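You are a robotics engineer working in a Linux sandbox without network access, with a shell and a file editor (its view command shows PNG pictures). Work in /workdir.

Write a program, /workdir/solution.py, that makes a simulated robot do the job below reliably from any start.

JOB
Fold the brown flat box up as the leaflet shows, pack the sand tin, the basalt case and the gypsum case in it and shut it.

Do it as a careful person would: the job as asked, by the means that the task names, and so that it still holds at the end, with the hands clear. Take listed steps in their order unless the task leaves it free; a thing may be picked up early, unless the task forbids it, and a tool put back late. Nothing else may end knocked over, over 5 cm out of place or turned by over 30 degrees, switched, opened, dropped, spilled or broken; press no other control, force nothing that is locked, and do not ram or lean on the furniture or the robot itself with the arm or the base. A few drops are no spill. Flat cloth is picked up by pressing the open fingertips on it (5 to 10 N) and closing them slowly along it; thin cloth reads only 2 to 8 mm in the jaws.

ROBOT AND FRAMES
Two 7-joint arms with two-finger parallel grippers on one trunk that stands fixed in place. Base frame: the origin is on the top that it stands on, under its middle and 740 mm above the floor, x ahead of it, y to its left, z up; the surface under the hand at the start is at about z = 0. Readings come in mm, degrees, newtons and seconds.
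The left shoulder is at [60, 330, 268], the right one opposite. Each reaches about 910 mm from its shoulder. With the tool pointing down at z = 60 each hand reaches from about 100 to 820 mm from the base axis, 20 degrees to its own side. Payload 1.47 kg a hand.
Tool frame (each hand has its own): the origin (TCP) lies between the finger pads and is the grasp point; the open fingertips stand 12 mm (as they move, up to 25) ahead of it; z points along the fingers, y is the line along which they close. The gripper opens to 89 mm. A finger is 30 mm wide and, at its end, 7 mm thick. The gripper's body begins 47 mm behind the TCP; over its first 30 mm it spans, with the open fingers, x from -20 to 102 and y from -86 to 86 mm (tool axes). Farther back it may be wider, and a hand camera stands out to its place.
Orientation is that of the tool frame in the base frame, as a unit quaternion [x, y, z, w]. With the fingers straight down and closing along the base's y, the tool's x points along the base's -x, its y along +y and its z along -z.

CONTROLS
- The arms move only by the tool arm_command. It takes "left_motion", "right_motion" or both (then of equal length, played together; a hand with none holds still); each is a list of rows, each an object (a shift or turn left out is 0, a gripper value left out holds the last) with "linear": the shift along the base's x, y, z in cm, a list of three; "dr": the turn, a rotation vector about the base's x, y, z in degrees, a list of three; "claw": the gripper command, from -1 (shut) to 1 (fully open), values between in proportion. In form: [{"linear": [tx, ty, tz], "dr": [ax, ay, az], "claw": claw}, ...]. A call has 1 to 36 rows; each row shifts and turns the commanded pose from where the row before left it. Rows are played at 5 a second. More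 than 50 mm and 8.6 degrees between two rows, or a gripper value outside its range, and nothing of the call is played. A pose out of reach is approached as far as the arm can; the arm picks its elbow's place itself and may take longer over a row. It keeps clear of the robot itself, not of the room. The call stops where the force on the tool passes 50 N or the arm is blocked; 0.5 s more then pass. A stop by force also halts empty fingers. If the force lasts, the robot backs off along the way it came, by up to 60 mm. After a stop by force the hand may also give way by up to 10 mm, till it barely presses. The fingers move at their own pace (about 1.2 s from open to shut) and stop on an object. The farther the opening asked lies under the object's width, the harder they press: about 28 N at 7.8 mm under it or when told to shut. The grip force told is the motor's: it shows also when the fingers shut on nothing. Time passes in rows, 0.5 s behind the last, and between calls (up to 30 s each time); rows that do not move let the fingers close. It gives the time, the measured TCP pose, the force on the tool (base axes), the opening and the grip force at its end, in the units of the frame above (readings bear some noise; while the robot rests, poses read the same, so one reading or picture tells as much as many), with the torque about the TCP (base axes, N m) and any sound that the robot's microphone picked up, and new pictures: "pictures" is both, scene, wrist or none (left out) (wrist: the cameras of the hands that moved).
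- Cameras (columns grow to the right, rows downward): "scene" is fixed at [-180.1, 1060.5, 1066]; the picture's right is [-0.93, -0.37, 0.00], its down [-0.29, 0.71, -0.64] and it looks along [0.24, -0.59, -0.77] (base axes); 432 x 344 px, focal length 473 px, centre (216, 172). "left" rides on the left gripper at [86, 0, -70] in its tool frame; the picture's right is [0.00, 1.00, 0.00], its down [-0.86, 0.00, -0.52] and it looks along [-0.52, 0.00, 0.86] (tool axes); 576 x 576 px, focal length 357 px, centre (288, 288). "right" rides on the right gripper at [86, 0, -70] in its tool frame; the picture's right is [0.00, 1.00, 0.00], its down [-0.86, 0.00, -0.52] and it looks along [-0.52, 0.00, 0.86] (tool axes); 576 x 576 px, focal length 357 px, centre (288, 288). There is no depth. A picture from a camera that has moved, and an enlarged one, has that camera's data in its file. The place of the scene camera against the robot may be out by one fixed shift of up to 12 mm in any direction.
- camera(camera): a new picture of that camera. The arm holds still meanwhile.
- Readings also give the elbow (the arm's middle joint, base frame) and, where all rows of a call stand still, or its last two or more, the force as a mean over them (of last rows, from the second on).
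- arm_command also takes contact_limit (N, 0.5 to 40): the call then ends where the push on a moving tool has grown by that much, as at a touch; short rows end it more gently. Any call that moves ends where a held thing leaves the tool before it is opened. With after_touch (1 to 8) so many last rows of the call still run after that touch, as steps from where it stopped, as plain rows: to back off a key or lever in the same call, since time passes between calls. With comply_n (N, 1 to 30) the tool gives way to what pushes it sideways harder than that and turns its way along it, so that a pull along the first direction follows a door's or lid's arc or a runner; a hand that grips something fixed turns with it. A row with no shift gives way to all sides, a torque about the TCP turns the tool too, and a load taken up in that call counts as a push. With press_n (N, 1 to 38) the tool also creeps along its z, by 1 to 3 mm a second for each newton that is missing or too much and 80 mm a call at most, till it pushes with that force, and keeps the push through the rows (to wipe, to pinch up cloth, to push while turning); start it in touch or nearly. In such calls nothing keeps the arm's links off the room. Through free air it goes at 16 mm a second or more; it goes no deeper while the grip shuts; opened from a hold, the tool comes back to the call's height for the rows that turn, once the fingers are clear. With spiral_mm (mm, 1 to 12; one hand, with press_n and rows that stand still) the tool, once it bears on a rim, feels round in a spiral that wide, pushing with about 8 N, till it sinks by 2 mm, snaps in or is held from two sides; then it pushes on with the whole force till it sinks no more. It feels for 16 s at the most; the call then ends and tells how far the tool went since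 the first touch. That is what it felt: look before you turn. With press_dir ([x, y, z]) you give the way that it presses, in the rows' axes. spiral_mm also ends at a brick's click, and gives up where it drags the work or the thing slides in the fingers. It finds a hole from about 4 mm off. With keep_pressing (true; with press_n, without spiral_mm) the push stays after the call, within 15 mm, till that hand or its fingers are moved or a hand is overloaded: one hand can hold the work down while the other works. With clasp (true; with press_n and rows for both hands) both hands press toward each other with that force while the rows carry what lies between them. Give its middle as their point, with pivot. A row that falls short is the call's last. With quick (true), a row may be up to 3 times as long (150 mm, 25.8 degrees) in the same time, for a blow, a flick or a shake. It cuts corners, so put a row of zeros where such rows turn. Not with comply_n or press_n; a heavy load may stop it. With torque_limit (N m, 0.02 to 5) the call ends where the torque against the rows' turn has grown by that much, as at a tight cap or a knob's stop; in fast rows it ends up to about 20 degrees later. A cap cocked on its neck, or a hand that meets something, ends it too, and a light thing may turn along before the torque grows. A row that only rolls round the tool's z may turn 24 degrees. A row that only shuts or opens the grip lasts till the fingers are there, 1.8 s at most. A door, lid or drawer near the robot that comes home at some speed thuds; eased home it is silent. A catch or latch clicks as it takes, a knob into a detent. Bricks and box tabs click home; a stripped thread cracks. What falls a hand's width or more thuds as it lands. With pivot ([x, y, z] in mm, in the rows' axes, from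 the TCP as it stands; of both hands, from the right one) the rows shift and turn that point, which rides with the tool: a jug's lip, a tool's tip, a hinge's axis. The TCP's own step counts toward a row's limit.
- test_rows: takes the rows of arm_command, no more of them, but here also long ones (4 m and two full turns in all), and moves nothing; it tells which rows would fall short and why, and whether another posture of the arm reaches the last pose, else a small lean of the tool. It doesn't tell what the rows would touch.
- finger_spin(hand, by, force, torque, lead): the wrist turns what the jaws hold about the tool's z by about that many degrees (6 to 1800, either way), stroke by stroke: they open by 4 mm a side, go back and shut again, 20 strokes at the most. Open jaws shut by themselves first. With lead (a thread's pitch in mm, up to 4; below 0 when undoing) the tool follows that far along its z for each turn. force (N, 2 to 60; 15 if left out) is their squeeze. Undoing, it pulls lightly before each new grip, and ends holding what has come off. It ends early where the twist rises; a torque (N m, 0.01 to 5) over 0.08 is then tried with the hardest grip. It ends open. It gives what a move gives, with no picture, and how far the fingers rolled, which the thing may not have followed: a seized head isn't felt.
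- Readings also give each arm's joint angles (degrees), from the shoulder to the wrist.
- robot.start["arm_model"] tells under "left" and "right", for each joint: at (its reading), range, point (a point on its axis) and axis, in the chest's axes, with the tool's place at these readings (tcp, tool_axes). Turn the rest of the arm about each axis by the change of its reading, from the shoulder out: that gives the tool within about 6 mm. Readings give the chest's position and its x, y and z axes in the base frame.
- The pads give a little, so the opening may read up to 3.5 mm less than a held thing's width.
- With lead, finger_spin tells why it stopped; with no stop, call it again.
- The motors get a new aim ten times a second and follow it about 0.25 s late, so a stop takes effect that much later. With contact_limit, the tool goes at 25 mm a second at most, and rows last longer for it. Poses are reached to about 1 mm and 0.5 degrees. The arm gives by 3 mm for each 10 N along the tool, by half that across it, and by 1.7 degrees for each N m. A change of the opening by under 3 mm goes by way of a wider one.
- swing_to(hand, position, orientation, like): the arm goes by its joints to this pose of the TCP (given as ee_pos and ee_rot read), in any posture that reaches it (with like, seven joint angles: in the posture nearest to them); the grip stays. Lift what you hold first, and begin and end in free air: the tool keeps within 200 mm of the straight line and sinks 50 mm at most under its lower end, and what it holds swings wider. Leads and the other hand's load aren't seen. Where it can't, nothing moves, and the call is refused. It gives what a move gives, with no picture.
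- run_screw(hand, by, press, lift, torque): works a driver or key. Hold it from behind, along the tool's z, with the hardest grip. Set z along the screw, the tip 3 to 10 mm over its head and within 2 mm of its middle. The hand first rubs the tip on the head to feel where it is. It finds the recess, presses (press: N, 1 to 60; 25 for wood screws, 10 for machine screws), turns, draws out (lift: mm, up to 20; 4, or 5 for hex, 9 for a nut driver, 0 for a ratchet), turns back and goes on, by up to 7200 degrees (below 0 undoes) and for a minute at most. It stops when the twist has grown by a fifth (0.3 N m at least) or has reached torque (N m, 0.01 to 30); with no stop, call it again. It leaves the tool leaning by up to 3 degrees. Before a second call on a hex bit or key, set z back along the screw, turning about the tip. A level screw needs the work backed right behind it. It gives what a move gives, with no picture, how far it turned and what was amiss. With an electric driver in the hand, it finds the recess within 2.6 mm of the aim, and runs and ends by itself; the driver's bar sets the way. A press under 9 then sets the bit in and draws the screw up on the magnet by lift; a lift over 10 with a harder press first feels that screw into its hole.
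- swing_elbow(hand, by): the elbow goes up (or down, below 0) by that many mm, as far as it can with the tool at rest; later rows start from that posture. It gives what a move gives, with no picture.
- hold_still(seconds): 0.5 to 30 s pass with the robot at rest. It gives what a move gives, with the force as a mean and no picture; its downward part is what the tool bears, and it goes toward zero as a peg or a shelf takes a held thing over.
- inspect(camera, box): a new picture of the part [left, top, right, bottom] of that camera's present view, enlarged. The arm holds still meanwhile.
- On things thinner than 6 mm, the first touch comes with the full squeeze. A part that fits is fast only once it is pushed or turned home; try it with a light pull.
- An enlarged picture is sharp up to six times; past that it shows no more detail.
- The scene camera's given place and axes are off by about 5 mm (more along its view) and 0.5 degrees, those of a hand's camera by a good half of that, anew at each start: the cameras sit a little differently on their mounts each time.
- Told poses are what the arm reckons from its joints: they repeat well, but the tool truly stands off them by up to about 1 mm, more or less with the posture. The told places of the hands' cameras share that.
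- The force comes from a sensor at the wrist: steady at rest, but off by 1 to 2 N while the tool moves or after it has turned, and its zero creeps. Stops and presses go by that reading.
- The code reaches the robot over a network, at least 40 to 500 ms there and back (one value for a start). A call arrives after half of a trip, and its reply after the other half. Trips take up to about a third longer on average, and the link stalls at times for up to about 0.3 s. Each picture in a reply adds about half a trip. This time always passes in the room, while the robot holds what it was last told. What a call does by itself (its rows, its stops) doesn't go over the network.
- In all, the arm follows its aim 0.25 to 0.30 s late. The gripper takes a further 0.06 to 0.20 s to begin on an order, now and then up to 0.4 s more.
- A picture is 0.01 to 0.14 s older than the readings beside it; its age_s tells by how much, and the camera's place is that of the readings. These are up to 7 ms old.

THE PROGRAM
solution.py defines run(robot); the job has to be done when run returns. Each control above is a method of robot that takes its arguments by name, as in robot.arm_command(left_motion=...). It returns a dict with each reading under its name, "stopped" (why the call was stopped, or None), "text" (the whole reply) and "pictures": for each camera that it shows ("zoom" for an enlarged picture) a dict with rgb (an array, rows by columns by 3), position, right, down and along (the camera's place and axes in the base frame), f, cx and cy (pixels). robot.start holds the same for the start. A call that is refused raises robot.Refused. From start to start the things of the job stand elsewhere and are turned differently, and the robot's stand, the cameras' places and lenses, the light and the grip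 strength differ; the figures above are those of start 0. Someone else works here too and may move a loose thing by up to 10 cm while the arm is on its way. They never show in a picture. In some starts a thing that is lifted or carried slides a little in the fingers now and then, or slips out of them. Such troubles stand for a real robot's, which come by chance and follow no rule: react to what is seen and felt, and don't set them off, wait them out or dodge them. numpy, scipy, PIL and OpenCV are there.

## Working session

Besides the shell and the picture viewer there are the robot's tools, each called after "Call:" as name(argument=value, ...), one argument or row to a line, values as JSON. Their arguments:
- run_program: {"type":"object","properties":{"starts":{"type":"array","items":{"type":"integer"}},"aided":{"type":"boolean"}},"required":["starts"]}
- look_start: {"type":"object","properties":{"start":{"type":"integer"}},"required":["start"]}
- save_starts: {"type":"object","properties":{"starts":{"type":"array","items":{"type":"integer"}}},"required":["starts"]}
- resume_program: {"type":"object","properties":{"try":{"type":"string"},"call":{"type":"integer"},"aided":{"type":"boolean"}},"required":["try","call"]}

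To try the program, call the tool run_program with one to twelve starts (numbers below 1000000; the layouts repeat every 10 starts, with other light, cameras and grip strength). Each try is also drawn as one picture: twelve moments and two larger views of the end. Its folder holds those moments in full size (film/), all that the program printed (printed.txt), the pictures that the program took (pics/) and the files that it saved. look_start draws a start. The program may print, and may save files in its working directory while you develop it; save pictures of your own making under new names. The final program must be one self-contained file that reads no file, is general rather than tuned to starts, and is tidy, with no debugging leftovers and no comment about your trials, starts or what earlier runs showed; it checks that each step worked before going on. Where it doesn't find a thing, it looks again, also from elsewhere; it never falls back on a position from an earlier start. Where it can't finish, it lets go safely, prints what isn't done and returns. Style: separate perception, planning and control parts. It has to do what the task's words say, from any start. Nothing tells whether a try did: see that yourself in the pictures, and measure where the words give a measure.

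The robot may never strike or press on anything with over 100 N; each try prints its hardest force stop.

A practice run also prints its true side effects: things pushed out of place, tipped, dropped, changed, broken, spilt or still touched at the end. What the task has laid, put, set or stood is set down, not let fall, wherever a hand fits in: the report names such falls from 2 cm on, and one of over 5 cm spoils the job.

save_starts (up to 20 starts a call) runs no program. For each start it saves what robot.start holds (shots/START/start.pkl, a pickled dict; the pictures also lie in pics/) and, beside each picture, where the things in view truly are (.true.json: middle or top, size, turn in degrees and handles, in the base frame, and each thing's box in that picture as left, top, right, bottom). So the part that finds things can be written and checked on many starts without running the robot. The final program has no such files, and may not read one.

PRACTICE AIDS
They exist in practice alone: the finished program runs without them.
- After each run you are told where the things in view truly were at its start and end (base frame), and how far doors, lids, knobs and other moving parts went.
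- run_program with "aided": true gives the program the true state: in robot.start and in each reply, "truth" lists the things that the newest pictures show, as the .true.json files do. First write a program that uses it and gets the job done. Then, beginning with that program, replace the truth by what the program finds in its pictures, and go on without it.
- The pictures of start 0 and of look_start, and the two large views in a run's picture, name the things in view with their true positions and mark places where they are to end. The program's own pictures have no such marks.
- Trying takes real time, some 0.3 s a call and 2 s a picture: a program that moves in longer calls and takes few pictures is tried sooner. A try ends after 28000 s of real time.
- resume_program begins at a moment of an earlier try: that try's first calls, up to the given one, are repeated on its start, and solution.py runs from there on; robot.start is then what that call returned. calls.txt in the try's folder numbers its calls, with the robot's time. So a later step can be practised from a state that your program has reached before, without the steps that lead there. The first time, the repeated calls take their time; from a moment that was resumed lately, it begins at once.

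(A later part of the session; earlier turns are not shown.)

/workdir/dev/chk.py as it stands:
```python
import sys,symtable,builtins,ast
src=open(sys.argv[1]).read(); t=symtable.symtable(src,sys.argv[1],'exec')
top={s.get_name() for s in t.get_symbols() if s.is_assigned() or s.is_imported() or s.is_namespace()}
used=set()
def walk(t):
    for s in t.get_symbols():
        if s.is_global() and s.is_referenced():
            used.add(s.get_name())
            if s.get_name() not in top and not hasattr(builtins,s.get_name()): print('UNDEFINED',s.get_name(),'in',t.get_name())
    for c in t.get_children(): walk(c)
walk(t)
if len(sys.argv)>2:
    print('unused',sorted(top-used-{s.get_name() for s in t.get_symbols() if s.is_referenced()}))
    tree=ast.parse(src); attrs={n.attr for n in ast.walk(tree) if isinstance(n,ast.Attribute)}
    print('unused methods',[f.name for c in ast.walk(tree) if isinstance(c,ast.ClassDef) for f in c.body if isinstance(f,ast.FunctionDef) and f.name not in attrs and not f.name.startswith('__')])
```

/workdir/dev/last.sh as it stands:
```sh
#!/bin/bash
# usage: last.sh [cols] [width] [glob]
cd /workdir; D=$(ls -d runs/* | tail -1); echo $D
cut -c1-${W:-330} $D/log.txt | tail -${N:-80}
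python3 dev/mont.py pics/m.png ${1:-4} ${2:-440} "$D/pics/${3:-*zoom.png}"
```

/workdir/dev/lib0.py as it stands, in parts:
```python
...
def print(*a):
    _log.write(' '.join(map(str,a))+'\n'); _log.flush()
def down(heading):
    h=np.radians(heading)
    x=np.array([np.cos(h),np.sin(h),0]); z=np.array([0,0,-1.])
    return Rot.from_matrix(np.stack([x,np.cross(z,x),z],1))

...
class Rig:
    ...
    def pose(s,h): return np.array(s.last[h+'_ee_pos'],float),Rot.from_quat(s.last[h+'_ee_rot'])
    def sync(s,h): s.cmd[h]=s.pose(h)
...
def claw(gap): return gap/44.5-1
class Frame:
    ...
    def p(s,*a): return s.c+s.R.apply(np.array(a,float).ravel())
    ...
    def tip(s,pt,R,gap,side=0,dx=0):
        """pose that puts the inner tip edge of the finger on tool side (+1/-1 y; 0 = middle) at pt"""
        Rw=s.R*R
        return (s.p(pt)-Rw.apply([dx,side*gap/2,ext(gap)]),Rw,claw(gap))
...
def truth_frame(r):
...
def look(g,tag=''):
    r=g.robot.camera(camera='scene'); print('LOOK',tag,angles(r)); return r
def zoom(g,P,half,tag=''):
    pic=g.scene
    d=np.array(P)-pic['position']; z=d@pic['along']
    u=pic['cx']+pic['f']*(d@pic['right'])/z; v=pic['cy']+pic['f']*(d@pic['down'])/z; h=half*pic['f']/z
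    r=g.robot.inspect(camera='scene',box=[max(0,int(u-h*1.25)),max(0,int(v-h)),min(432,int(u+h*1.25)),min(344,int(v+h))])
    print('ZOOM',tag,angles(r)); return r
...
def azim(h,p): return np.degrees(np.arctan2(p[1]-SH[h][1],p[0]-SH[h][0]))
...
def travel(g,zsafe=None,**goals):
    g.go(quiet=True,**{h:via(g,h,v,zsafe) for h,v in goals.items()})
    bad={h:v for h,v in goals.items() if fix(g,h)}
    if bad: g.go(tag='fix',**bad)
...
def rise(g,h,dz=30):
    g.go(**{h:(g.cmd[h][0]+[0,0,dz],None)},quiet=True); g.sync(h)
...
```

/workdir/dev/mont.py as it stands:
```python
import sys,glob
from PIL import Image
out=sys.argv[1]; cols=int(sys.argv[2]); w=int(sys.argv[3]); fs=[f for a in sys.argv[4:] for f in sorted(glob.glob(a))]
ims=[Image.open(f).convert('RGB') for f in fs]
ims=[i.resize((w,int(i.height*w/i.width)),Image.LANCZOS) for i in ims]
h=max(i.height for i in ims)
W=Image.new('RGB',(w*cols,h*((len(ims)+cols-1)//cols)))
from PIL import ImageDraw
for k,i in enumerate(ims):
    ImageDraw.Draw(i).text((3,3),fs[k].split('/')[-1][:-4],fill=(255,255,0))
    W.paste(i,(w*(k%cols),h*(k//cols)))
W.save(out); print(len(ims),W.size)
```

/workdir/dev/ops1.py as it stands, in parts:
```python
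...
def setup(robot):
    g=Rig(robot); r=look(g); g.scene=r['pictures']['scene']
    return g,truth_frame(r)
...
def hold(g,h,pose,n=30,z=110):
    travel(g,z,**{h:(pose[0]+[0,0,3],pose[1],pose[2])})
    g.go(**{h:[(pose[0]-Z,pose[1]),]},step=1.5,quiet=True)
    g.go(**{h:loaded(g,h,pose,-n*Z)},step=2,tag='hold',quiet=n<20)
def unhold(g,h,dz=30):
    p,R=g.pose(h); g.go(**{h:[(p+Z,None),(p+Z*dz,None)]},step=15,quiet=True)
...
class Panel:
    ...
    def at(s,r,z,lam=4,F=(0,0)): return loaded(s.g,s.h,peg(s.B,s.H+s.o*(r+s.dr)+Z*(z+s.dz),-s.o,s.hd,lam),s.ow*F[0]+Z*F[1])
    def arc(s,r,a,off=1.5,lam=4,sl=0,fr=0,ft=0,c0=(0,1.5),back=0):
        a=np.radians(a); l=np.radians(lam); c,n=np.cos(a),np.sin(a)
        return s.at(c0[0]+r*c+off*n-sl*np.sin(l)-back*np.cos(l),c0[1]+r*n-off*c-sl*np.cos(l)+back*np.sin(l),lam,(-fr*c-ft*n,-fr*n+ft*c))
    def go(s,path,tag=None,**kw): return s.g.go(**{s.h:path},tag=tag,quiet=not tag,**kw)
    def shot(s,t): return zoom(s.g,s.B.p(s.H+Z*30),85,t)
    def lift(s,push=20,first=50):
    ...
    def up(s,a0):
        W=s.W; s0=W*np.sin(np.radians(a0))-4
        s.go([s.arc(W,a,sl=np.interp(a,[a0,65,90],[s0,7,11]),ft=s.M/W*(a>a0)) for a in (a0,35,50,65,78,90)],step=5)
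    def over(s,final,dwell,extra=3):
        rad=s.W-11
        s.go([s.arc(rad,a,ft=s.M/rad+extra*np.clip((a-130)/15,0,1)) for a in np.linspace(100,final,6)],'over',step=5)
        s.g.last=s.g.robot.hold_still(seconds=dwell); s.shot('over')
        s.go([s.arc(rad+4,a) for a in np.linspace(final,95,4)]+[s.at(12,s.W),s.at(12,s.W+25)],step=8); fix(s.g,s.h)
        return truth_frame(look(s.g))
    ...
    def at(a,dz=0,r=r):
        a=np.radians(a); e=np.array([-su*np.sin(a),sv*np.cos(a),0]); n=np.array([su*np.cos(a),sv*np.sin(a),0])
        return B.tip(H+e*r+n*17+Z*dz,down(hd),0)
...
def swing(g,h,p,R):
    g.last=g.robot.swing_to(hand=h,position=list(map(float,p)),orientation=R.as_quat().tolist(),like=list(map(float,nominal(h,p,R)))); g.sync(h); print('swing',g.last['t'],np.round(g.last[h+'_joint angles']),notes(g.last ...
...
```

View /workdir/pics/m.png

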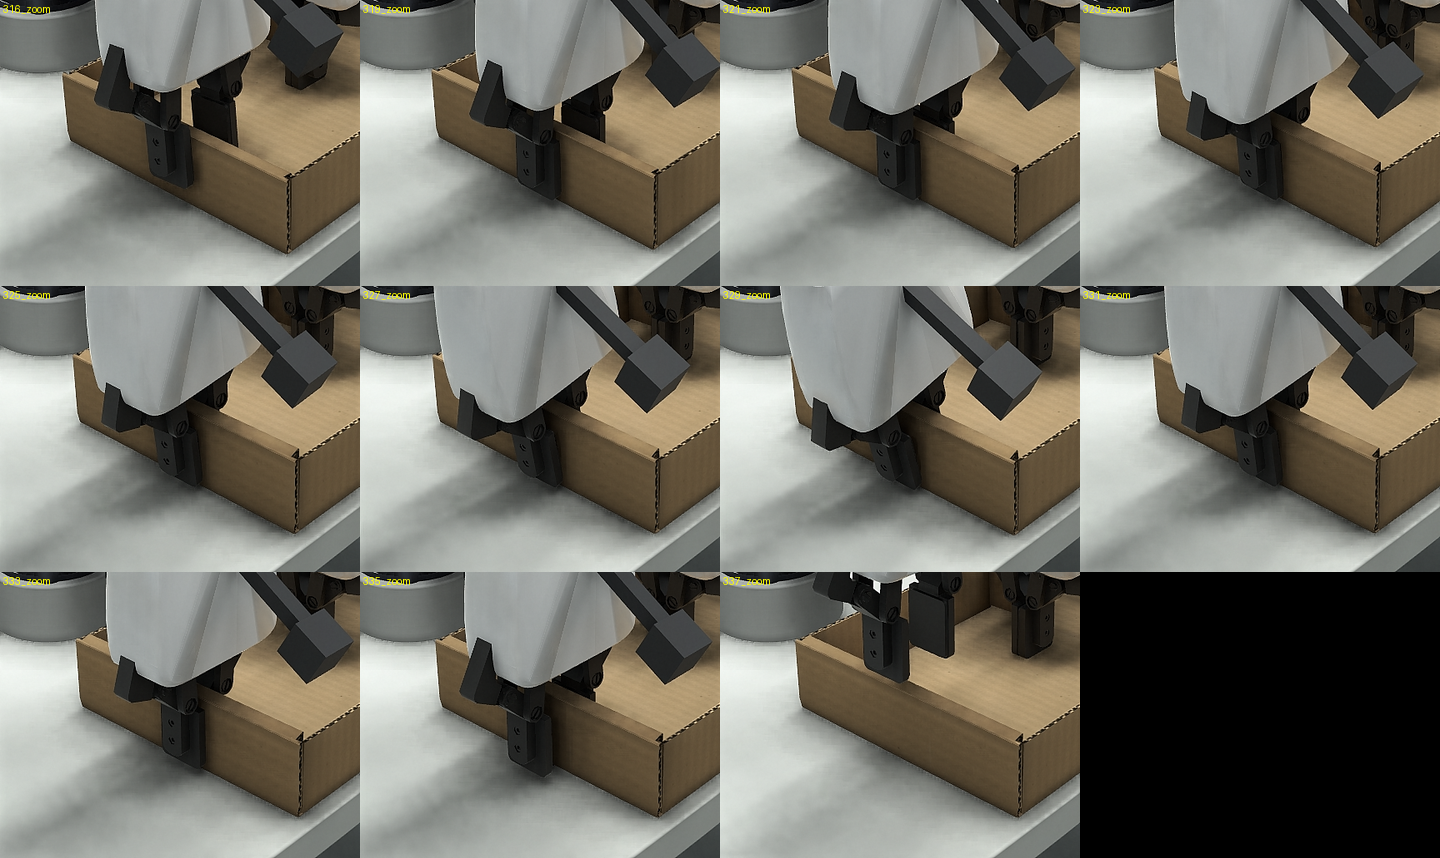

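```bash
cd /workdir && tail -1 runs/036_start51/calls.txt; cat >> dev/ops1.py <<'E'
def carry(g,h,B,B2,pt,hd,gap=30):
    P=lambda F,z,c:(F.p(pt[0],pt[1],z+25),F.R*down(hd),c)
    travel(g,100,**{h:P(B,60,claw(gap))}); g.go(**{h:P(B,22,claw(gap))},step=6,quiet=True)
    g.go(**{h:P(B,22,-1)},pad=2,tag='grip')
    g.go(**{h:[P(Frame(B.c+(B2.c-B.c)*s,B.yaw+(B2.yaw-B.yaw)*s),23,-1) for s in np.linspace(0,1,5)]},step=12,turn=3,pad=1,tag='carry')
    g.go(**{h:P(B2,22,claw(gap))},pad=2,quiet=True); g.go(**{h:P(B2,65,claw(gap))},quiet=True)
    return truth_frame(look(g))
E
cat > dev/e9.py <<'E'
def run(robot):
    g,B=setup(robot)
    g.go(left=[(g.pose('left')[0]+Z*90,None),((260,250,130),None)],quiet=True); g.sync('left')
    hold(g,'right',B.tip([0,-93,52],down(0),0),15,z=0); look(g); print(g.last['text'])
    unhold(g,'right'); look(g)
    B=carry(g,'right',B,Frame((215,-75),0),(0,-93),0)
    hold(g,'left',B.tip([-50,245,3],down(135),0),32)
    P=Panel(g,'right',B,(87,250),(1,0),37,0)
    P.lift(20,50); P.shot('rest'); P.up(22); B=P.over(155,20); P.shot('done')
E
cat dev/lib0.py dev/ops1.py dev/e9.py > solution.py; python3 dev/chk.py solution.py
```

```text
282 577.8 s inspect
```

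Call:
resume_program(
  try="036_start51",
  call=282,
  aided=true,
)

```text
start 51: the program ran to its end; ended at 660 s after 33 calls; force stops 0; side effects: post box lid is still touched; picture: runs/037_start51/film.png
truly, at the start (base frame, mm): brown flat box middle [97.0, 167.0, 2.0], turned 4.0 degrees; sand tin middle [22.0, -116.0, 10.0], turned -17.0 degrees; brown flat box inside top [97.0, 169.0, 3.0], turned 4.0 degrees; basalt case middle [232.0, -152.0, 10.0], turned 60.0 degrees; gypsum case middle [121.0, -150.0, 10.0], turned 87.0 degrees; brown flat box right side middle [213.0, 176.0, 2.0], turned to 0.0 degrees (shut 90.0, open 0.0); brown flat box right back ear middle [204.0, 295.0, 2.0], turned to 0.0 degrees (shut 90.0, open 0.0); brown flat box right front ear middle [221.0, 53.0, 2.0], turned to -0.0 degrees (shut 90.0, open 0.0); brown flat box right lid wing middle [185.0, 414.0, 2.0], turned to 0.0 degrees (shut 90.0, open 0.0); brown flat box back wall middle [88.0, 288.0, 2.0], turned to -0.0 degrees (shut 90.0, open 0.0); brown flat box inner wall middle [110.0, -7.0, 2.0], turned to 0.0 degrees (shut 90.0, open 0.0); brown flat box front wall middle [106.0, 47.0, 2.0], turned to -0.0 degrees (shut 90.0, open 0.0); brown flat box wall top middle [108.0, 19.0, 2.0], turned to -0.0 degrees (shut 90.0, open 0.0)
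truly, at the end (base frame, mm): brown flat box middle [215.0, -74.0, 2.0], turned 0.0 degrees; sand tin middle [-100.0, -180.0, 10.0], turned 75.0 degrees; brown flat box inside top [215.0, -72.0, 3.0], turned 0.0 degrees; brown flat box lid middle [214.0, 162.0, 1.0], turned to 0.1 degrees (shut 90.0, open 0.0); brown flat box left lid wing middle [109.0, 165.0, 2.0], turned to 0.3 degrees (shut 90.0, open 0.0); brown flat box right lid wing middle [298.0, 166.0, 20.0], turned to 101.6 degrees (shut 90.0, open 0.0); brown flat box lid flap middle [214.0, 273.0, 2.0], turned to 0.3 degrees (shut 90.0, open 0.0); brown flat box back wall middle [215.0, 47.0, 2.0], turned to -0.1 degrees (shut 90.0, open 0.0); brown flat box left back ear middle [150.0, 20.0, 26.0], turned to 88.0 degrees (shut 90.0, open 0.0); brown flat box right back ear middle [280.0, 20.0, 26.0], turned to 89.1 degrees (shut 90.0, open 0.0); brown flat box left side middle [123.0, -74.0, 26.0], turned to 88.7 degrees (shut 90.0, open 0.0); brown flat box right side middle [307.0, -74.0, 26.0], turned to 88.8 degrees (shut 90.0, open 0.0); brown flat box inner wall middle [215.0, -164.0, 27.0], turned to 98.3 degrees (shut 90.0, open 0.0); brown flat box wall top middle [215.0, -168.0, 50.0], turned to 80.7 degrees (shut 90.0, open 0.0); brown flat box front wall middle [215.0, -171.0, 26.0], turned to 89.5 degrees (shut 90.0, open 0.0); box leaflet middle [-222.0, 188.0, 133.0], turned 93.0 degrees
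truly, parts that move: brown flat box right side turns from 90 (shut) to 0 (open) degrees: 0 at the start, 0 to 90 on the way, 88.8 at the end; brown flat box right back ear turns from 90 (shut) to 0 (open) degrees: 0 at the start, 0 to 89.2 on the way, 89.1 at the end; brown flat box right front ear turns from 90 (shut) to 0 (open) degrees: -0 at the start, -0 to 89.6 on the way, 89.6 at the end; brown flat box right lid wing turns from 90 (shut) to 0 (open) degrees: 0 at the start, 0 to 168.9 on the way, 101.6 at the end; brown flat box back wall turns from 90 (shut) to 0 (open) degrees: -0 at the start, -1.1 to 0.3 on the way, -0.1 at the end; brown flat box inner wall turns from 90 (shut) to 0 (open) degrees: 0 at the start, 0 to 109.4 on the way, 98.3 at the end; brown flat box front wall turns from 90 (shut) to 0 (open) degrees: -0 at the start, -0 to 90 on the way, 89.5 at the end; brown flat box wall top turns from 90 (shut) to 0 (open) degrees: -0 at the start, -0 to 96.8 on the way, 80.7 at the end
```

```bash
cd /workdir && bash dev/last.sh 4 360
```

```text
runs/037_start51
LOOK  FW=89.6 IW=102.6 LBE=88.1 LS=88.8 RBE=89.2 RFE=89.6 RS=88.8 WT=76.3 box=([212,17,2.0],0,0)
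   NOTE ['heard: click, click']
LOOK  IW=98.3 WT=80.8 box=([212,17,3.0],0,1)
t: 585.3
left_ee_pos: [259.6, 249.8, 129.2]
left_ee_rot: [0.71, 0.704, -0.001, 0.007]
left_force: [-1.0, 0.5, 0.2]
left_moment: [-0.07, -0.17, 0.02]
left_finger_gap: 0.0
left_grasp_force: 17.1
left_joint angles: [56.9, -61.1, -39.2, 171.2, -36.7, 67.3, 140.4]
left_elbow: [-42.0, 547.1, 444.8]
right_ee_pos: [212.5, -76.6, 75.7]
right_ee_rot: [1.0, 0.0, 0.002, -0.004]
right_force: [1.1, 3.5, 9.8]
right_moment: [-0.12, 0.12, -0.12]
right_finger_gap: 0.0
right_grasp_force: 18.3
right_joint angles: [110.3, -28.5, -57.7, 161.4, -37.9, 40.8, 86.4]
right_elbow: [141.9, -422.9, 539.0]
right joints allow a turn about the tool's z of: [100.0, -280.0]
chest position: [-0.1, 0.0, 268.1]
chest axes: [[1.0, 0.0, 0.0001], [0.0, 1.0, 0.0], [-0.0001, 0.0, 1.0]]
heard: click, click
stops so far: 2, the hardest at 50 N
LOOK  box=([212,16,2.0],0,0)
[593] grip r p=[212.5,-76.0,48.0] e=[0.5,0.0,1.0] F=[0.3,1.0,-0.7] g=9.5
[596] carry r p=[215.6,-168.1,48.4] e=[0.6,-0.1,0.4] F=[0.6,1.1,-1.0] g=9.5
LOOK  box=([215,-74,2.0],0,0)
[612] hold l p=[163.4,170.0,26.7] e=[-0.5,-4.1,9.2] F=[-0.2,-5.5,31.4] g=0.0
dz -1.56 dr 2.48
[625] lift r p=[344.8,175.8,52.8] e=[16.5,1.1,13.0] F=[19.5,3.5,9.4] g=0.0
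ZOOM rest RLW=20.4 box=([215,-74,2.0],0,0)
[635] over r p=[293.9,176.1,32.9] e=[2.1,2.9,6.2] F=[3.4,4.3,3.5] g=0.0
ZOOM over RLW=168.9 box=([215,-74,2.0],0,0)
LOOK  RLW=101.6 box=([215,-74,2.0],0,0)
ZOOM done box=([215,-74,2.0],0,0)
4 (1440, 286)
```

```bash
cd /workdir && cat dev/e7.py; tail -1 runs/037_start51/calls.txt
```

```text
import json
def run(robot):
    g,B=setup(robot)
    T={t['name']:t for t in look(g)['truth']}
    h='right'
    for n,to in (('basalt case',(270,-380)),('gypsum case',(-150,-270)),('sand tin',(-100,-180))):
        t=T[n]; c=t['centre']; a=azim(h,c)
        hd=min((t['yaw'],t['yaw']+180),key=lambda x:abs(wrap(x-a))) if 'tin' not in n else 90+90
        if 'tin' in n: hd=45
        travel(g,120,right=([c[0],c[1],26],down(hd),claw(70)))
        g.go(right=(None,None,claw(42)),pad=3,tag='grip')
        travel(g,120,right=([to[0],to[1],26.5],down(azim(h,to))))
        g.go(right=(None,None,claw(65)),pad=2,quiet=True); rise(g,h,60)
    data=[]
    for P in ((90,-140),(270,-150),(280,0),(250,150),(250,300)):
        z=24.4+(3 if P[1]>-60 else 0)
        travel(g,120,right=([P[0],P[1],z+3],down(azim(h,P)),-1))
        a=np.radians(azim(h,P)); er=np.array([np.cos(a),np.sin(a),0]); et=np.array([-er[1],er[0],0])
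        p0=np.array([P[0],P[1],z])
        for d in ((0,0,3),(0,0,-3),(-3,0,-6),(-6,0,-6),(-6,0,-9),(-6,2,-9),(-6,-2,-9),(0,0,3)):
            r=g.go(right=(p0+er*d[0]+et*d[1]+Z*d[2],None),step=3,pad=2,quiet=True)
            data.append(dict(q=r[h+'_joint angles'],F=r[h+'_force'],M=r[h+'_moment'],p=r[h+'_ee_pos'],cmd=g.cmd[h][0].tolist(),rot=r[h+'_ee_rot']))
            F=np.array(r[h+'_force']); e=np.array(r[h+'_ee_pos'])-g.cmd[h][0]
            print(P,d,'F',np.round([F@er,F@et,F[2]],1),'e',np.round([e@er,e@et,e[2]],1))
    json.dump(data,open('comp.json','w'))
    travel(g,120,right=([200,-100,150],down(0),-1))
315 659.7 s inspect
```

```bash
cd /workdir && cat > dev/e9.py <<'E'
def run(robot):
    g,B=setup(robot)
    g.go(left=[(g.pose('left')[0]+Z*100,None)],quiet=True); g.sync('left')
    swing(g,'left',(380,280,160),down(0)); swing(g,'right',(200,50,160),down(120))
    travel(g,140,right=((76,176,140),down(180)))
    hold(g,'left',B.tip([45,250,3],down(0),0),32)
    P=Panel(g,'right',B,(-87,250),(-1,0),37,180)
    P.lift(20,50); P.shot('rest'); P.up(22); B=P.over(150,20,0); P.shot('done')
    unhold(g,'left',90)
    travel(g,140,left=((290,320,140),down(90)))
    hold(g,'right',B.tip([30,175,3],down(-60),0),32)
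    P=Panel(g,'left',B,(50,328),(0,1),40,90)
    P.lift(20,50); P.shot('rest'); P.up(22); B=P.over(157,20); P.shot('done')
    unhold(g,'right',90)
    travel(g,140,left=((330,350,140),down(90)))
    h='right'
    for c,to,hd in (((270,-380),(42,38),0),((-152,-270),(-42,38),0),((-100,-180),(0,-35),0)):
        travel(g,130,right=([c[0] if c[0]>0 else 60,-120,130],down(80),claw(70)))
        travel(g,130,right=([c[0],c[1],26],down(azim(h,c)),claw(70)))
        g.go(right=(None,None,claw(42)),pad=3,tag='grip')
        travel(g,130,right=([c[0] if c[0]>0 else 60,-120,130],down(80)))
        travel(g,130,right=(B.p(*to,45),B.R*down(hd))); print(robot.hold_still(seconds=1)['right_force'])
        g.go(right=(B.p(*to,29.5),None),step=5,quiet=True)
        g.go(right=(None,None,claw(62)),pad=2,quiet=True); rise(g,h,80); print(robot.hold_still(seconds=1)['right_force'])
    zoom(g,B.p(0,100,0),200)
E
cat dev/lib0.py dev/ops1.py dev/e9.py > solution.py; python3 dev/chk.py solution.py
```

```text
(no output)
```

Call:
resume_program(
  try="037_start51",
  call=315,
  aided=true,
)

```text
start 51: the program ran to its end; ended at 864 s after 84 calls; force stops 0; side effects: none; picture: runs/038_start51/film.png
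truly, at the start (base frame, mm): brown flat box middle [97.0, 167.0, 2.0], turned 4.0 degrees; sand tin middle [22.0, -116.0, 10.0], turned -17.0 degrees; brown flat box inside top [97.0, 169.0, 3.0], turned 4.0 degrees; basalt case middle [232.0, -152.0, 10.0], turned 60.0 degrees; gypsum case middle [121.0, -150.0, 10.0], turned 87.0 degrees; brown flat box right side middle [213.0, 176.0, 2.0], turned to 0.0 degrees (shut 90.0, open 0.0); brown flat box right back ear middle [204.0, 295.0, 2.0], turned to 0.0 degrees (shut 90.0, open 0.0); brown flat box right front ear middle [221.0, 53.0, 2.0], turned to -0.0 degrees (shut 90.0, open 0.0); brown flat box right lid wing middle [185.0, 414.0, 2.0], turned to 0.0 degrees (shut 90.0, open 0.0); brown flat box back wall middle [88.0, 288.0, 2.0], turned to -0.0 degrees (shut 90.0, open 0.0); brown flat box inner wall middle [110.0, -7.0, 2.0], turned to 0.0 degrees (shut 90.0, open 0.0); brown flat box front wall middle [106.0, 47.0, 2.0], turned to -0.0 degrees (shut 90.0, open 0.0); brown flat box wall top middle [108.0, 19.0, 2.0], turned to -0.0 degrees (shut 90.0, open 0.0)
truly, at the end (base frame, mm): brown flat box middle [211.0, -72.0, 2.0], turned 1.0 degrees; sand tin middle [214.0, -107.0, 13.0], turned -61.0 degrees; brown flat box inside top [211.0, -70.0, 3.0], turned 1.0 degrees; brown flat box wall top middle [212.0, -165.0, 50.0], turned to 80.8 degrees (shut 90.0, open 0.0); brown flat box inner wall middle [212.0, -162.0, 27.0], turned to 98.2 degrees (shut 90.0, open 0.0); brown flat box front wall middle [212.0, -169.0, 26.0], turned to 89.5 degrees (shut 90.0, open 0.0); brown flat box right front ear middle [275.0, -165.0, 26.0], turned to 89.6 degrees (shut 90.0, open 0.0); brown flat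 box right side middle [303.0, -71.0, 26.0], turned to 88.7 degrees (shut 90.0, open 0.0); brown flat box left side middle [119.0, -73.0, 26.0], turned to 88.7 degrees (shut 90.0, open 0.0); brown flat box right back ear middle [276.0, 22.0, 26.0], turned to 89.1 degrees (shut 90.0, open 0.0); brown flat box left back ear middle [146.0, 22.0, 26.0], turned to 88.0 degrees (shut 90.0, open 0.0); brown flat box back wall middle [210.0, 49.0, 2.0], turned to 0.0 degrees (shut 90.0, open 0.0); brown flat box lid flap middle [209.0, 253.0, 21.0], turned to 97.3 degrees (shut 90.0, open 0.0); brown flat box right lid wing middle [293.0, 168.0, 20.0], turned to 101.5 degrees (shut 90.0, open 0.0); brown flat box lid middle [209.0, 164.0, 2.0], turned to -0.0 degrees (shut 90.0, open 0.0); brown flat box left lid wing middle [104.0, 167.0, 6.0], turned to 15.0 degrees (shut 90.0, open 0.0)
truly, parts that move: brown flat box right side turns from 90 (shut) to 0 (open) degrees: 0 at the start, 0 to 88.8 on the way, 88.7 at the end; brown flat box right back ear turns from 90 (shut) to 0 (open) degrees: 0 at the start, 0 to 89.2 on the way, 89.1 at the end; brown flat box right front ear turns from 90 (shut) to 0 (open) degrees: -0 at the start, -0 to 89.6 on the way, 89.6 at the end; brown flat box right lid wing turns from 90 (shut) to 0 (open) degrees: 0 at the start, 0 to 168.9 on the way, 101.5 at the end; brown flat box back wall turns from 90 (shut) to 0 (open) degrees: -0 at the start, -1.1 to -0 on the way, 0 at the end; brown flat box inner wall turns from 90 (shut) to 0 (open) degrees: 0 at the start, 0 to 102.6 on the way, 98.2 at the end; brown flat box front wall turns from 90 (shut) to 0 (open) degrees: -0 at the start, -0 to 89.6 on the way, 89.5 at the end; brown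 flat box wall top turns from 90 (shut) to 0 (open) degrees: -0 at the start, -0 to 80.8 on the way, 80.8 at the end
```

```bash
cd /workdir && bash dev/last.sh 4 360
```

```text
runs/038_start51
LOOK  FW=89.5 IW=98.3 LBE=88.0 LS=88.7 RBE=89.1 RFE=89.6 RLW=101.6 RS=88.8 WT=80.7 box=([215,-74,2.0],0,0)
swing 665.2 [  9. -23.   0. 151.   0.  52.   9.] []
swing 668.0 [ 74.  -7.  -4. 137.  -1.  50. -50.] []
   NOTE ['right hand out of reach, approached as far as the arm can: row 8 (row 8: the arm would meet the other arm; short by 6.0 mm and 2.0 degrees)']
   NOTE ['right hand out of reach, approached as far as the arm can: row 1 (row 1: the arm would meet the other arm; short by 14.0 mm and 5.0 degrees)']
[671] fix r p=[95.7,155.7,143.0] e=[19.7,-20.3,3.0] F=[0.6,0.6,-0.7] g=0.0
[678] hold l p=[259.5,176.5,26.7] e=[7.1,-5.0,12.3] F=[0.6,2.0,31.5] g=0.0
   NOTE ['right hand out of reach, approached as far as the arm can: row 2 (row 2: the arm would meet the other arm; short by 4.0 mm and 1.0 degrees)']
[682] fix r p=[72.8,173.4,36.3] e=[3.2,-2.6,0.2] F=[0.9,0.8,-1.2] g=0.0
dz 0.24 dr 1.98
[690] lift r p=[81.2,173.0,48.6] e=[-16.6,1.1,1.7] F=[-20.7,0.0,7.4] g=0.0
   NOTE ['right hand out of reach, approached as far as the arm can: row 7 (row 7: the arm would meet the other arm; short by 4.0 mm and 0.0 degrees)']
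ZOOM rest LLW=18.1 box=([215,-73,2.0],0,0)
   NOTE ['right hand out of reach, approached as far as the arm can: row 10 (row 10: the arm would meet the other arm; short by 3.0 mm and 0.0 degrees)']
   NOTE ['right hand out of reach, approached as far as the arm can: row 3 (row 3: the arm would meet the other arm; short by 5.0 mm and 0.0 degrees)']
[696] over r p=[98.5,176.3,60.6] e=[-35.6,3.4,26.5] F=[0.6,0.8,-0.8] g=0.0
ZOOM over LLW=15.1 box=([215,-73,2.0],0,0)
   NOTE ['right hand out of reach, approached as far as the arm can: row 1 (row 1: the arm would meet the other arm; short by 8.0 mm and 0.0 degrees)']
LOOK  box=([215,-73,2.0],0,0)
ZOOM done box=([215,-73,2.0],0,0)
   NOTE ['right hand out of reach, approached as far as the arm can: row 1 (row 1: the arm would meet the other arm; short by 9.0 mm and 0.0 degrees)']
   NOTE ['right hand out of reach, approached as far as the arm can: row 16 (row 16: joint 7 at its end (1 is at the shoulder); short by 11.0 mm and 8.0 degrees)']
[730] fix r p=[236.6,107.5,34.3] e=[-8.4,5.5,3.9] F=[1.0,0.3,0.0] g=0.0
[734] hold r p=[235.8,105.8,26.6] e=[-8.5,11.1,17.9] F=[0.0,3.5,24.3] g=0.0
dz -0.46 dr -0.72
[745] lift l p=[264.7,296.8,54.3] e=[2.3,3.0,3.3] F=[0.8,13.2,8.7] g=0.0
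ZOOM rest LF=21.6 box=([215,-73,2.0],0,0)
[754] over l p=[263.4,244.3,34.8] e=[1.2,-0.1,2.1] F=[0.7,1.2,3.3] g=0.0
ZOOM over LF=162.1 box=([215,-73,2.0],0,0)
LOOK  LF=97.4 box=([215,-73,2.0],0,0)
ZOOM done box=([215,-73,2.0],0,0)
   NOTE ['right hand out of reach, approached as far as the arm can: row 2 (row 2: joint 7 at its end (1 is at the shoulder); short by 5.0 mm and 4.0 degrees)']
   NOTE ['right hand out of reach, approached as far as the arm can: row 1 (row 1: joint 7 at its end (1 is at the shoulder); short by 12.0 mm and 8.0 degrees)']
[786] fix r p=[225.6,104.7,132.7] e=[-44.4,224.7,2.7] F=[0.8,-0.2,0.0] g=69.4
   NOTE ["right hand out of reach, approached as far as the arm can: row 1 (row 1: the arm would meet the robot's body; short by 5.0 mm and 3.0 degrees)"]
[791] fix r p=[226.4,-162.2,29.1] e=[-43.6,217.8,3.1] F=[0.5,0.2,-0.9] g=69.4
[793] grip r p=[226.7,-162.5,29.0] e=[-43.3,217.5,3.0] F=[0.8,0.3,-0.5] g=42.5
   NOTE ['right hand out of reach, approached as far as the arm can: row 15 (row 15: joint 7 at its end (1 is at the shoulder); short by 10.0 mm and 4.0 degrees)']
   NOTE ['right hand out of reach, approached as far as the arm can: row 1 (row 1: joint 7 at its end (1 is at the shoulder); short by 11.0 mm and 8.0 degrees)']
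[798] fix r p=[225.6,88.4,133.1] e=[-44.4,208.4,3.1] F=[0.8,-0.2,-0.4] g=42.5
   NOTE ['right hand out of reach, approached as far as the arm can: row 11 (row 11: joint 7 at its end (1 is at the shoulder); short by 10.0 mm and 7.0 degrees)']
[805] fix r p=[235.5,62.1,45.7] e=[-21.5,97.1,0.7] F=[0.6,0.1,-0.2] g=42.5
[0.7, 0.0, -0.3]
[0.7, -0.1, -0.5]
   NOTE ['right hand out of reach, approached as far as the arm can: row 2 (row 2: joint 7 at its end (1 is at the shoulder); short by 9.0 mm and 5.0 degrees)']
   NOTE ['right hand out of reach, approached as far as the arm can: row 1 (row 1: joint 7 at its end (1 is at the shoulder); short by 12.0 mm and 7.0 degrees)']
[815] fix r p=[232.7,58.6,128.9] e=[172.7,178.6,-1.1] F=[0.9,-0.1,-0.4] g=70.4
   NOTE ['right hand out of reach, approached as far as the arm can: row 2 (row 2: joint 7 at its end (1 is at the shoulder); short by 22.0 mm and 7.0 degrees)']
   NOTE ["right hand out of reach, approached as far as the arm can: row 9 (row 9: the arm would meet the robot's body; short by 19.0 mm and 5.0 degrees)"]
[819] fix r p=[43.0,-104.1,78.2] e=[195.0,165.9,52.2] F=[0.5,0.3,-0.6] g=70.4
[821] grip r p=[43.1,-103.9,78.3] e=[195.1,166.1,52.3] F=[0.9,0.5,-0.5] g=42.5
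[827] fix r p=[60.8,-120.0,129.9] e=[0.8,0.0,-0.1] F=[0.4,1.1,-1.4] g=42.5
[0.5, 1.2, -1.4]
[0.2, 1.3, -1.1]
[848] grip r p=[-100.0,-179.7,25.7] e=[0.0,0.3,-0.3] F=[0.7,0.3,-0.3] g=52.4
[0.2, 1.2, -1.7]
[0.4, 1.4, -1.4]
ZOOM  box=([211,-72,2.0],1,0)
8 (1440, 572)
```

View /workdir/pics/m.png

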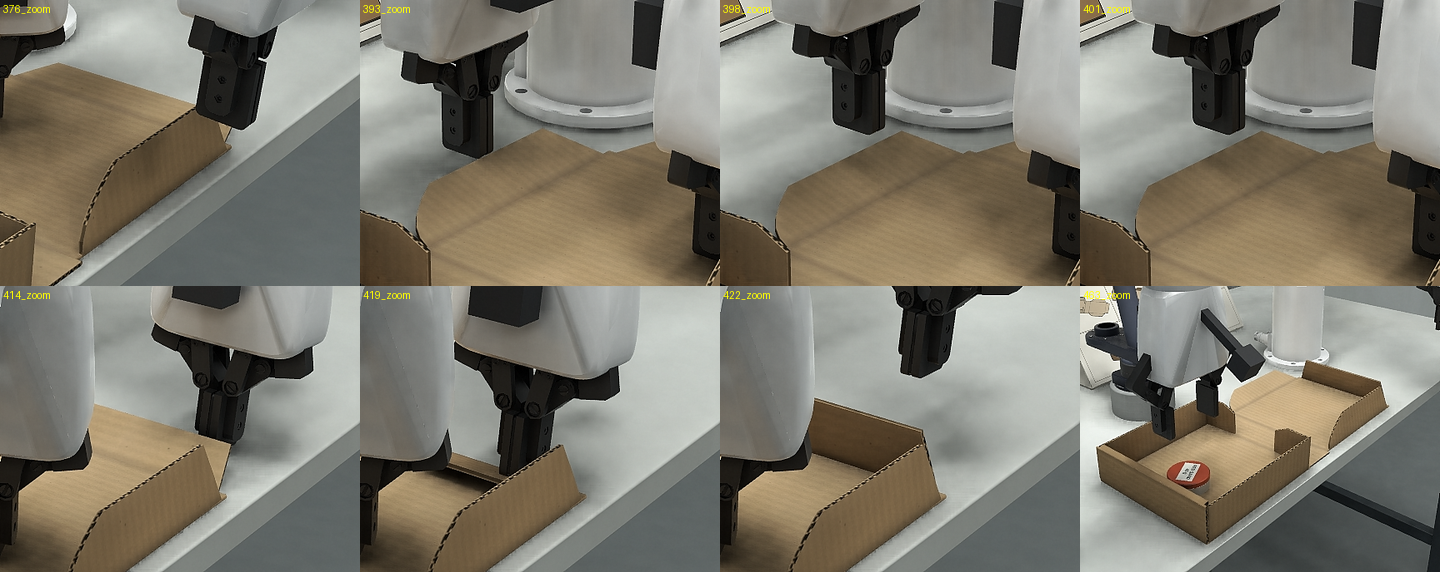

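```bash
cd /workdir && tail -1 runs/038_start51/calls.txt; cat > dev/e9.py <<'E'
def run(robot):
    g,B=setup(robot)
    h='right'
    for c,to,hd in (((270,-380),(42,38),0),((-152,-270),(-42,38),0)):
        swing(g,h,(c[0],c[1],170),down(azim(h,c)))
        travel(g,130,right=([c[0],c[1],26],down(azim(h,c)),claw(70)))
        g.go(right=(None,None,claw(42)),pad=3,tag='grip'); rise(g,h,150)
        swing(g,h,B.p(*to,170),B.R*down(hd))
        travel(g,130,right=(B.p(*to,45),B.R*down(hd))); print(robot.hold_still(seconds=1)['right_force'])
        g.go(right=(B.p(*to,29.5),None),step=5,quiet=True)
        g.go(right=(None,None,claw(62)),pad=2,quiet=True); rise(g,h,140); print(robot.hold_still(seconds=1)['right_force'])
    B=carry(g,'right',B,Frame((215,-140),0),(60,-93),0); rise(g,h,80)
    swing(g,'left',(200,200,160),down(-60)); swing(g,'left',(80,110,160),down(180)); swing(g,h,(270,100,160),down(0))
    hold(g,'right',B.tip([55,240,3],down(0),0),32)
    P=Panel(g,'left',B,(-87,255),(-1,0),37,180)
    P.lift(20,50); P.shot('rest'); P.up(22); B=P.over(150,20,0); P.shot('done')
    unhold(g,'right',120); rise(g,'left',70)
    zoom(g,B.p(0,100,0),200)
E
cat dev/lib0.py dev/ops1.py dev/e9.py > solution.py; python3 dev/chk.py solution.py
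```

```text
399 863.6 s inspect
```

Call:
resume_program(
  try="038_start51",
  call=399,
  aided=true,
)

```text
start 51: the program crashed; ended at 898 s after 17 calls; force stops 0; side effects: post gypsum is still touched; picture: runs/039_start51/film.png
truly, at the start (base frame, mm): brown flat box middle [97.0, 167.0, 2.0], turned 4.0 degrees; sand tin middle [22.0, -116.0, 10.0], turned -17.0 degrees; brown flat box inside top [97.0, 169.0, 3.0], turned 4.0 degrees; basalt case middle [232.0, -152.0, 10.0], turned 60.0 degrees; gypsum case middle [121.0, -150.0, 10.0], turned 87.0 degrees; brown flat box right side middle [213.0, 176.0, 2.0], turned to 0.0 degrees (shut 90.0, open 0.0); brown flat box right back ear middle [204.0, 295.0, 2.0], turned to 0.0 degrees (shut 90.0, open 0.0); brown flat box right front ear middle [221.0, 53.0, 2.0], turned to -0.0 degrees (shut 90.0, open 0.0); brown flat box right lid wing middle [185.0, 414.0, 2.0], turned to 0.0 degrees (shut 90.0, open 0.0); brown flat box back wall middle [88.0, 288.0, 2.0], turned to -0.0 degrees (shut 90.0, open 0.0); brown flat box inner wall middle [110.0, -7.0, 2.0], turned to 0.0 degrees (shut 90.0, open 0.0); brown flat box front wall middle [106.0, 47.0, 2.0], turned to -0.0 degrees (shut 90.0, open 0.0); brown flat box wall top middle [108.0, 19.0, 2.0], turned to -0.0 degrees (shut 90.0, open 0.0)
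truly, at the end (base frame, mm): brown flat box middle [230.0, -247.0, 2.0], turned 22.0 degrees; sand tin middle [244.0, -275.0, 13.0], turned -39.0 degrees; brown flat box inside top [229.0, -245.0, 3.0], turned 22.0 degrees; basalt case middle [290.0, -29.0, 10.0], turned 20.0 degrees; gypsum case middle [-152.0, -270.0, 160.0], turned 164.0 degrees; brown flat box left lid wing middle [44.0, -63.0, 5.0], turned to 12.1 degrees (shut 90.0, open 0.0); brown flat box left side middle [144.0, -281.0, 26.0], turned to 88.9 degrees (shut 90.0, open 0.0); brown flat box left back ear middle [135.0, -183.0, 26.0], turned to 87.5 degrees (shut 90.0, open 0.0); brown flat box right lid wing middle [219.0, 6.0, 20.0], turned to 101.6 degrees (shut 90.0, open 0.0); brown flat box lid flap middle [111.0, 55.0, 21.0], turned to 97.6 degrees (shut 90.0, open 0.0); brown flat box back wall middle [186.0, -135.0, 2.0], turned to -0.0 degrees (shut 90.0, open 0.0); brown flat box lid middle [143.0, -27.0, 2.0], turned to 0.0 degrees (shut 90.0, open 0.0); brown flat box wall top middle [264.0, -334.0, 50.0], turned to 81.4 degrees (shut 90.0, open 0.0); brown flat box inner wall middle [263.0, -330.0, 27.0], turned to 97.6 degrees (shut 90.0, open 0.0); brown flat box front wall middle [266.0, -337.0, 26.0], turned to 89.5 degrees (shut 90.0, open 0.0)
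truly, parts that move: brown flat box right side turns from 90 (shut) to 0 (open) degrees: 0 at the start, 0 to 88.9 on the way, 88.9 at the end; brown flat box right back ear turns from 90 (shut) to 0 (open) degrees: 0 at the start, 0 to 89.1 on the way, 88.7 at the end; brown flat box right front ear turns from 90 (shut) to 0 (open) degrees: -0 at the start, -0 to -0 on the way, -0 at the end; brown flat box right lid wing turns from 90 (shut) to 0 (open) degrees: 0 at the start, 0 to 159.7 on the way, 101.6 at the end; brown flat box back wall turns from 90 (shut) to 0 (open) degrees: -0 at the start, -0.2 to -0 on the way, -0 at the end; brown flat box inner wall turns from 90 (shut) to 0 (open) degrees: 0 at the start, 0 to 98.2 on the way, 97.6 at the end; brown flat box front wall turns from 90 (shut) to 0 (open) degrees: -0 at the start, -0 to 89.5 on the way, 89.5 at the end; brown flat box wall top turns from 90 (shut) to 0 (open) degrees: -0 at the start, -0 to 81.4 on the way, 81.4 at the end
Traceback (most recent call last):
  File "solution.py", line 250, in run
    swing(g,h,B.p(*to,170),B.R*down(hd))
    ~~~~~^^^^^^^^^^^^^^^^^^^^^^^^^^^^^^^
  File "solution.py", line 232, in swing
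    g.last=g.robot.swing_to(hand=h,position=list(map(float,p)),orientation=R.as_quat().tolist(),like=list(map(float,nominal(h,p,R)))); g.sync(h); print('swing',g.last['t'],np.round(g.last[h+'_joint angles']),notes(g.last))
           ~~~~~~~~~~~~~~~~^^^^^^^^^^^^^^^^^^^^^^^^^^^^^^^^^^^^^^^^^^^^^^^^^^^^^^^^^^^^^^^^^^^^^^^^^^^^^^^^^^^^^^^^^^^^^^^^^^^^^^^^^^
Refused: it found no way there; nothing moved
```

```bash
cd /workdir && bash dev/last.sh 4 360
```

```text
runs/039_start51
LOOK  FW=89.5 IW=98.2 LBE=88.0 LF=98.3 LLW=13.8 LS=88.7 RBE=89.1 RLW=101.5 RS=88.7 WT=80.8 box=([211,-72,2.0],1,0)
swing 868.4 [-13. -54.  -0. 167.  -0.  66.   1.] []
[873] grip r p=[269.3,-380.5,25.7] e=[-0.7,-0.5,-0.3] F=[0.2,1.3,-1.1] g=47.9
swing 877.0 [ 55. -18.   2. 146.   1.  52.  55.] []
[1.2, 1.4, -0.4]
[0.5, 1.6, -1.4]
swing 891.6 [161. -52.   3. 167.   2.  65.  -2.] []
[896] grip r p=[-151.8,-270.0,26.3] e=[0.2,0.0,0.3] F=[0.6,0.6,-0.7] g=47.9
1 (1440, 286)
```

```bash
cd /workdir && python3 - <<'E'
s=open('dev/e9.py').read()
s=s.replace("    h='right'\n","    h='right'; rise(g,h,80)\n")
s=s.replace("        swing(g,h,(c[0],c[1],170)","        if c[0]<0: swing(g,h,(40,-100,200),down(100))\n        swing(g,h,(c[0],c[1],170)")
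s=s.replace("        swing(g,h,B.p(*to,170)","        if c[0]<0: swing(g,h,(40,-100,200),down(100))\n        swing(g,h,B.p(*to,170)")
open('dev/e9.py','w').write(s)
E
cat dev/lib0.py dev/ops1.py dev/e9.py > solution.py; python3 dev/chk.py solution.py
```

```text
(no output)
```

Call:
resume_program(
  try="038_start51",
  call=399,
  aided=true,
)

```text
start 51: the program ran to its end; ended at 990 s after 57 calls; force stops 0; side effects: none; picture: runs/040_start51/film.png
truly, at the start (base frame, mm): brown flat box middle [97.0, 167.0, 2.0], turned 4.0 degrees; sand tin middle [22.0, -116.0, 10.0], turned -17.0 degrees; brown flat box inside top [97.0, 169.0, 3.0], turned 4.0 degrees; basalt case middle [232.0, -152.0, 10.0], turned 60.0 degrees; gypsum case middle [121.0, -150.0, 10.0], turned 87.0 degrees; brown flat box right side middle [213.0, 176.0, 2.0], turned to 0.0 degrees (shut 90.0, open 0.0); brown flat box right back ear middle [204.0, 295.0, 2.0], turned to 0.0 degrees (shut 90.0, open 0.0); brown flat box right front ear middle [221.0, 53.0, 2.0], turned to -0.0 degrees (shut 90.0, open 0.0); brown flat box right lid wing middle [185.0, 414.0, 2.0], turned to 0.0 degrees (shut 90.0, open 0.0); brown flat box back wall middle [88.0, 288.0, 2.0], turned to -0.0 degrees (shut 90.0, open 0.0); brown flat box inner wall middle [110.0, -7.0, 2.0], turned to 0.0 degrees (shut 90.0, open 0.0); brown flat box front wall middle [106.0, 47.0, 2.0], turned to -0.0 degrees (shut 90.0, open 0.0); brown flat box wall top middle [108.0, 19.0, 2.0], turned to -0.0 degrees (shut 90.0, open 0.0)
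truly, at the end (base frame, mm): brown flat box middle [215.0, -141.0, 2.0], turned 0.0 degrees; sand tin middle [218.0, -176.0, 13.0], turned -61.0 degrees; brown flat box inside top [215.0, -139.0, 3.0], turned 0.0 degrees; basalt case middle [257.0, -102.0, 13.0], turned 0.0 degrees; gypsum case middle [171.0, -103.0, 13.0], turned 0.0 degrees; brown flat box right lid wing middle [297.0, 99.0, 20.0], turned to 101.5 degrees (shut 90.0, open 0.0); brown flat box left lid wing middle [127.0, 98.0, 20.0], turned to 89.3 degrees (shut 90.0, open 0.0); brown flat box lid middle [214.0, 96.0, 2.0], turned to -0.0 degrees (shut 90.0, open 0.0); brown flat box lid flap middle [214.0, 184.0, 21.0], turned to 98.2 degrees (shut 90.0, open 0.0); brown flat box right back ear middle [279.0, -47.0, 26.0], turned to 89.0 degrees (shut 90.0, open 0.0); brown flat box back wall middle [214.0, -20.0, 2.0], turned to 0.0 degrees (shut 90.0, open 0.0); brown flat box left back ear middle [149.0, -47.0, 26.0], turned to 87.9 degrees (shut 90.0, open 0.0); brown flat box right side middle [307.0, -140.0, 26.0], turned to 88.7 degrees (shut 90.0, open 0.0); brown flat box left side middle [123.0, -141.0, 26.0], turned to 88.7 degrees (shut 90.0, open 0.0); box leaflet middle [-222.0, 188.0, 133.0], turned 93.0 degrees; brown flat box wall top middle [215.0, -234.0, 50.0], turned to 80.6 degrees (shut 90.0, open 0.0)
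truly, parts that move: brown flat box right side turns from 90 (shut) to 0 (open) degrees: 0 at the start, 0 to 88.7 on the way, 88.7 at the end; brown flat box right back ear turns from 90 (shut) to 0 (open) degrees: 0 at the start, 0 to 89.1 on the way, 89 at the end; brown flat box right front ear turns from 90 (shut) to 0 (open) degrees: -0 at the start, -0 to 89.6 on the way, 89.6 at the end; brown flat box right lid wing turns from 90 (shut) to 0 (open) degrees: 0 at the start, 0 to 101.5 on the way, 101.5 at the end; brown flat box back wall turns from 90 (shut) to 0 (open) degrees: -0 at the start, -0.1 to 0.2 on the way, 0 at the end; brown flat box inner wall turns from 90 (shut) to 0 (open) degrees: 0 at the start, 0 to 99.6 on the way, 98.4 at the end; brown flat box front wall turns from 90 (shut) to 0 (open) degrees: -0 at the start, -0 to 89.6 on the way, 89.5 at the end; brown flat box wall top turns from 90 (shut) to 0 (open) degrees: -0 at the start, -0 to 80.9 on the way, 80.6 at the end
```

```bash
cd /workdir && bash dev/last.sh 4 360
```

```text
runs/040_start51
LOOK  FW=89.5 IW=98.2 LBE=88.0 LF=98.3 LLW=13.8 LS=88.7 RBE=89.1 RFE=89.6 RLW=101.5 RS=88.7 WT=80.8 box=([211,-72,2.0],1,0)
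swing 869.8 [-13. -53.   0. 167.   0.  66.   0.] []
[874] grip r p=[269.8,-379.4,26.2] e=[-0.2,0.6,0.2] F=[0.3,1.6,-0.9] g=47.9
swing 878.3 [ 55. -18.   2. 146.   1.  53.  56.] []
[0.2, 1.5, -1.6]
[0.4, 1.7, -1.1]
swing 891.0 [ 93. -51.   2. 161.   1.  69.  -6.] []
swing 892.9 [136. -58.  27. 166.  24.  70. -22.] []
[898] grip r p=[-151.7,-269.8,25.5] e=[0.3,0.2,-0.5] F=[0.2,0.8,-0.6] g=47.9
swing 901.3 [ 93. -51.   2. 161.   1.  69.  -6.] []
swing 903.7 [ 67. -26.   3. 152.   2.  55.  68.] []
[0.4, 1.4, -1.8]
[0.4, 1.3, -1.5]
[921] grip r p=[272.1,-164.2,47.2] e=[0.0,0.1,0.2] F=[0.9,1.6,-1.1] g=9.5
[924] carry r p=[275.1,-233.0,47.9] e=[0.1,0.0,-0.1] F=[0.1,0.9,-1.2] g=9.5
LOOK  box=([215,-139,2.0],0,0)
swing 931.3 [ 42. -62.   1. 172.   0.  70. -17.] []
swing 933.7 [ 85. -51.   0. 168.  -0.  63. -95.] []
swing 935.7 [ 66.   6.  -2. 121.  -0.  53.  64.] []
[942] hold r p=[270.6,99.8,26.9] e=[5.8,9.5,18.6] F=[3.0,4.2,24.7] g=0.0
dz -0.26 dr 1.48
[952] lift l p=[87.0,118.0,49.6] e=[-1.3,-0.6,0.6] F=[-7.4,-2.1,-0.1] g=0.0
ZOOM rest LLW=23.3 box=([215,-139,2.0],0,0)
[961] over l p=[132.1,115.7,39.0] e=[0.2,-2.5,3.6] F=[-1.9,-0.7,5.2] g=0.0
ZOOM over LLW=149.2 box=([215,-139,2.0],0,0)
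LOOK  LLW=89.3 box=([215,-140,2.0],0,0)
ZOOM done box=([215,-140,2.0],0,0)
ZOOM  box=([215,-141,2.0],0,0)
5 (1440, 572)
```

```bash
cd /workdir && tail -1 runs/040_start51/calls.txt; cat > dev/e10.py <<'E'
def run(robot):
    g,B=setup(robot)
    shot=lambda t:zoom(g,B.p(0,60,80),170,t)
    travel(g,140,right=(B.p(60,-93,140),B.R*down(0),claw(30)))
    swing(g,'left',(180,170,190),down(-90)); swing(g,'left',(250,210,190),down(90))
    W=lambda z,c:(B.p(60,-93,z+25),B.R*down(0),c)
    g.go(right=W(60,claw(30)),quiet=True); g.go(right=W(14,claw(30)),step=6,quiet=True); g.go(right=W(14,-1),pad=2,tag='grip')
    P=Panel(g,'left',B,(15,96.5),(0,1),233,90)
    P.lift(9,20); shot('rest')
    P.go([P.at(240,2,20)],step=4)
    P.go([P.arc(233,a,lam=l,sl=s,ft=1.2) for a,l,s in ((6,20,22),(15,20,22),(25,20,22),(35,20,22),(45,20,22))],'up',step=6); shot(45)
    P.go([P.arc(233,a,lam=l,sl=s,ft=1.2) for a,l,s in ((55,17,22),(65,12,22),(78,6,22),(90,0,22))],'up',step=8); shot(90)
    A=lambda a,r=163,**k:P.arc(r,a,lam=0,c0=(0,50),ft=1.3,**k)
    P.go([A(100),A(110),A(120)],'roll',step=8); shot(120)
    g.go(right=W(14,claw(24)),pad=2,quiet=True); g.go(right=[W(60,claw(24)),(B.p(120,-170,120),None)],step=15,quiet=True); shot('free')
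    for aa in ((130,140),(150,),(160,),(165,),(169,),(173,),(177,),(180,)):
        P.go([A(a) for a in aa],'roll',step=5); shot(aa[-1])
E
cat dev/lib0.py dev/ops1.py dev/e10.py > solution.py; python3 dev/chk.py solution.py
```

```text
456 989.9 s inspect
```

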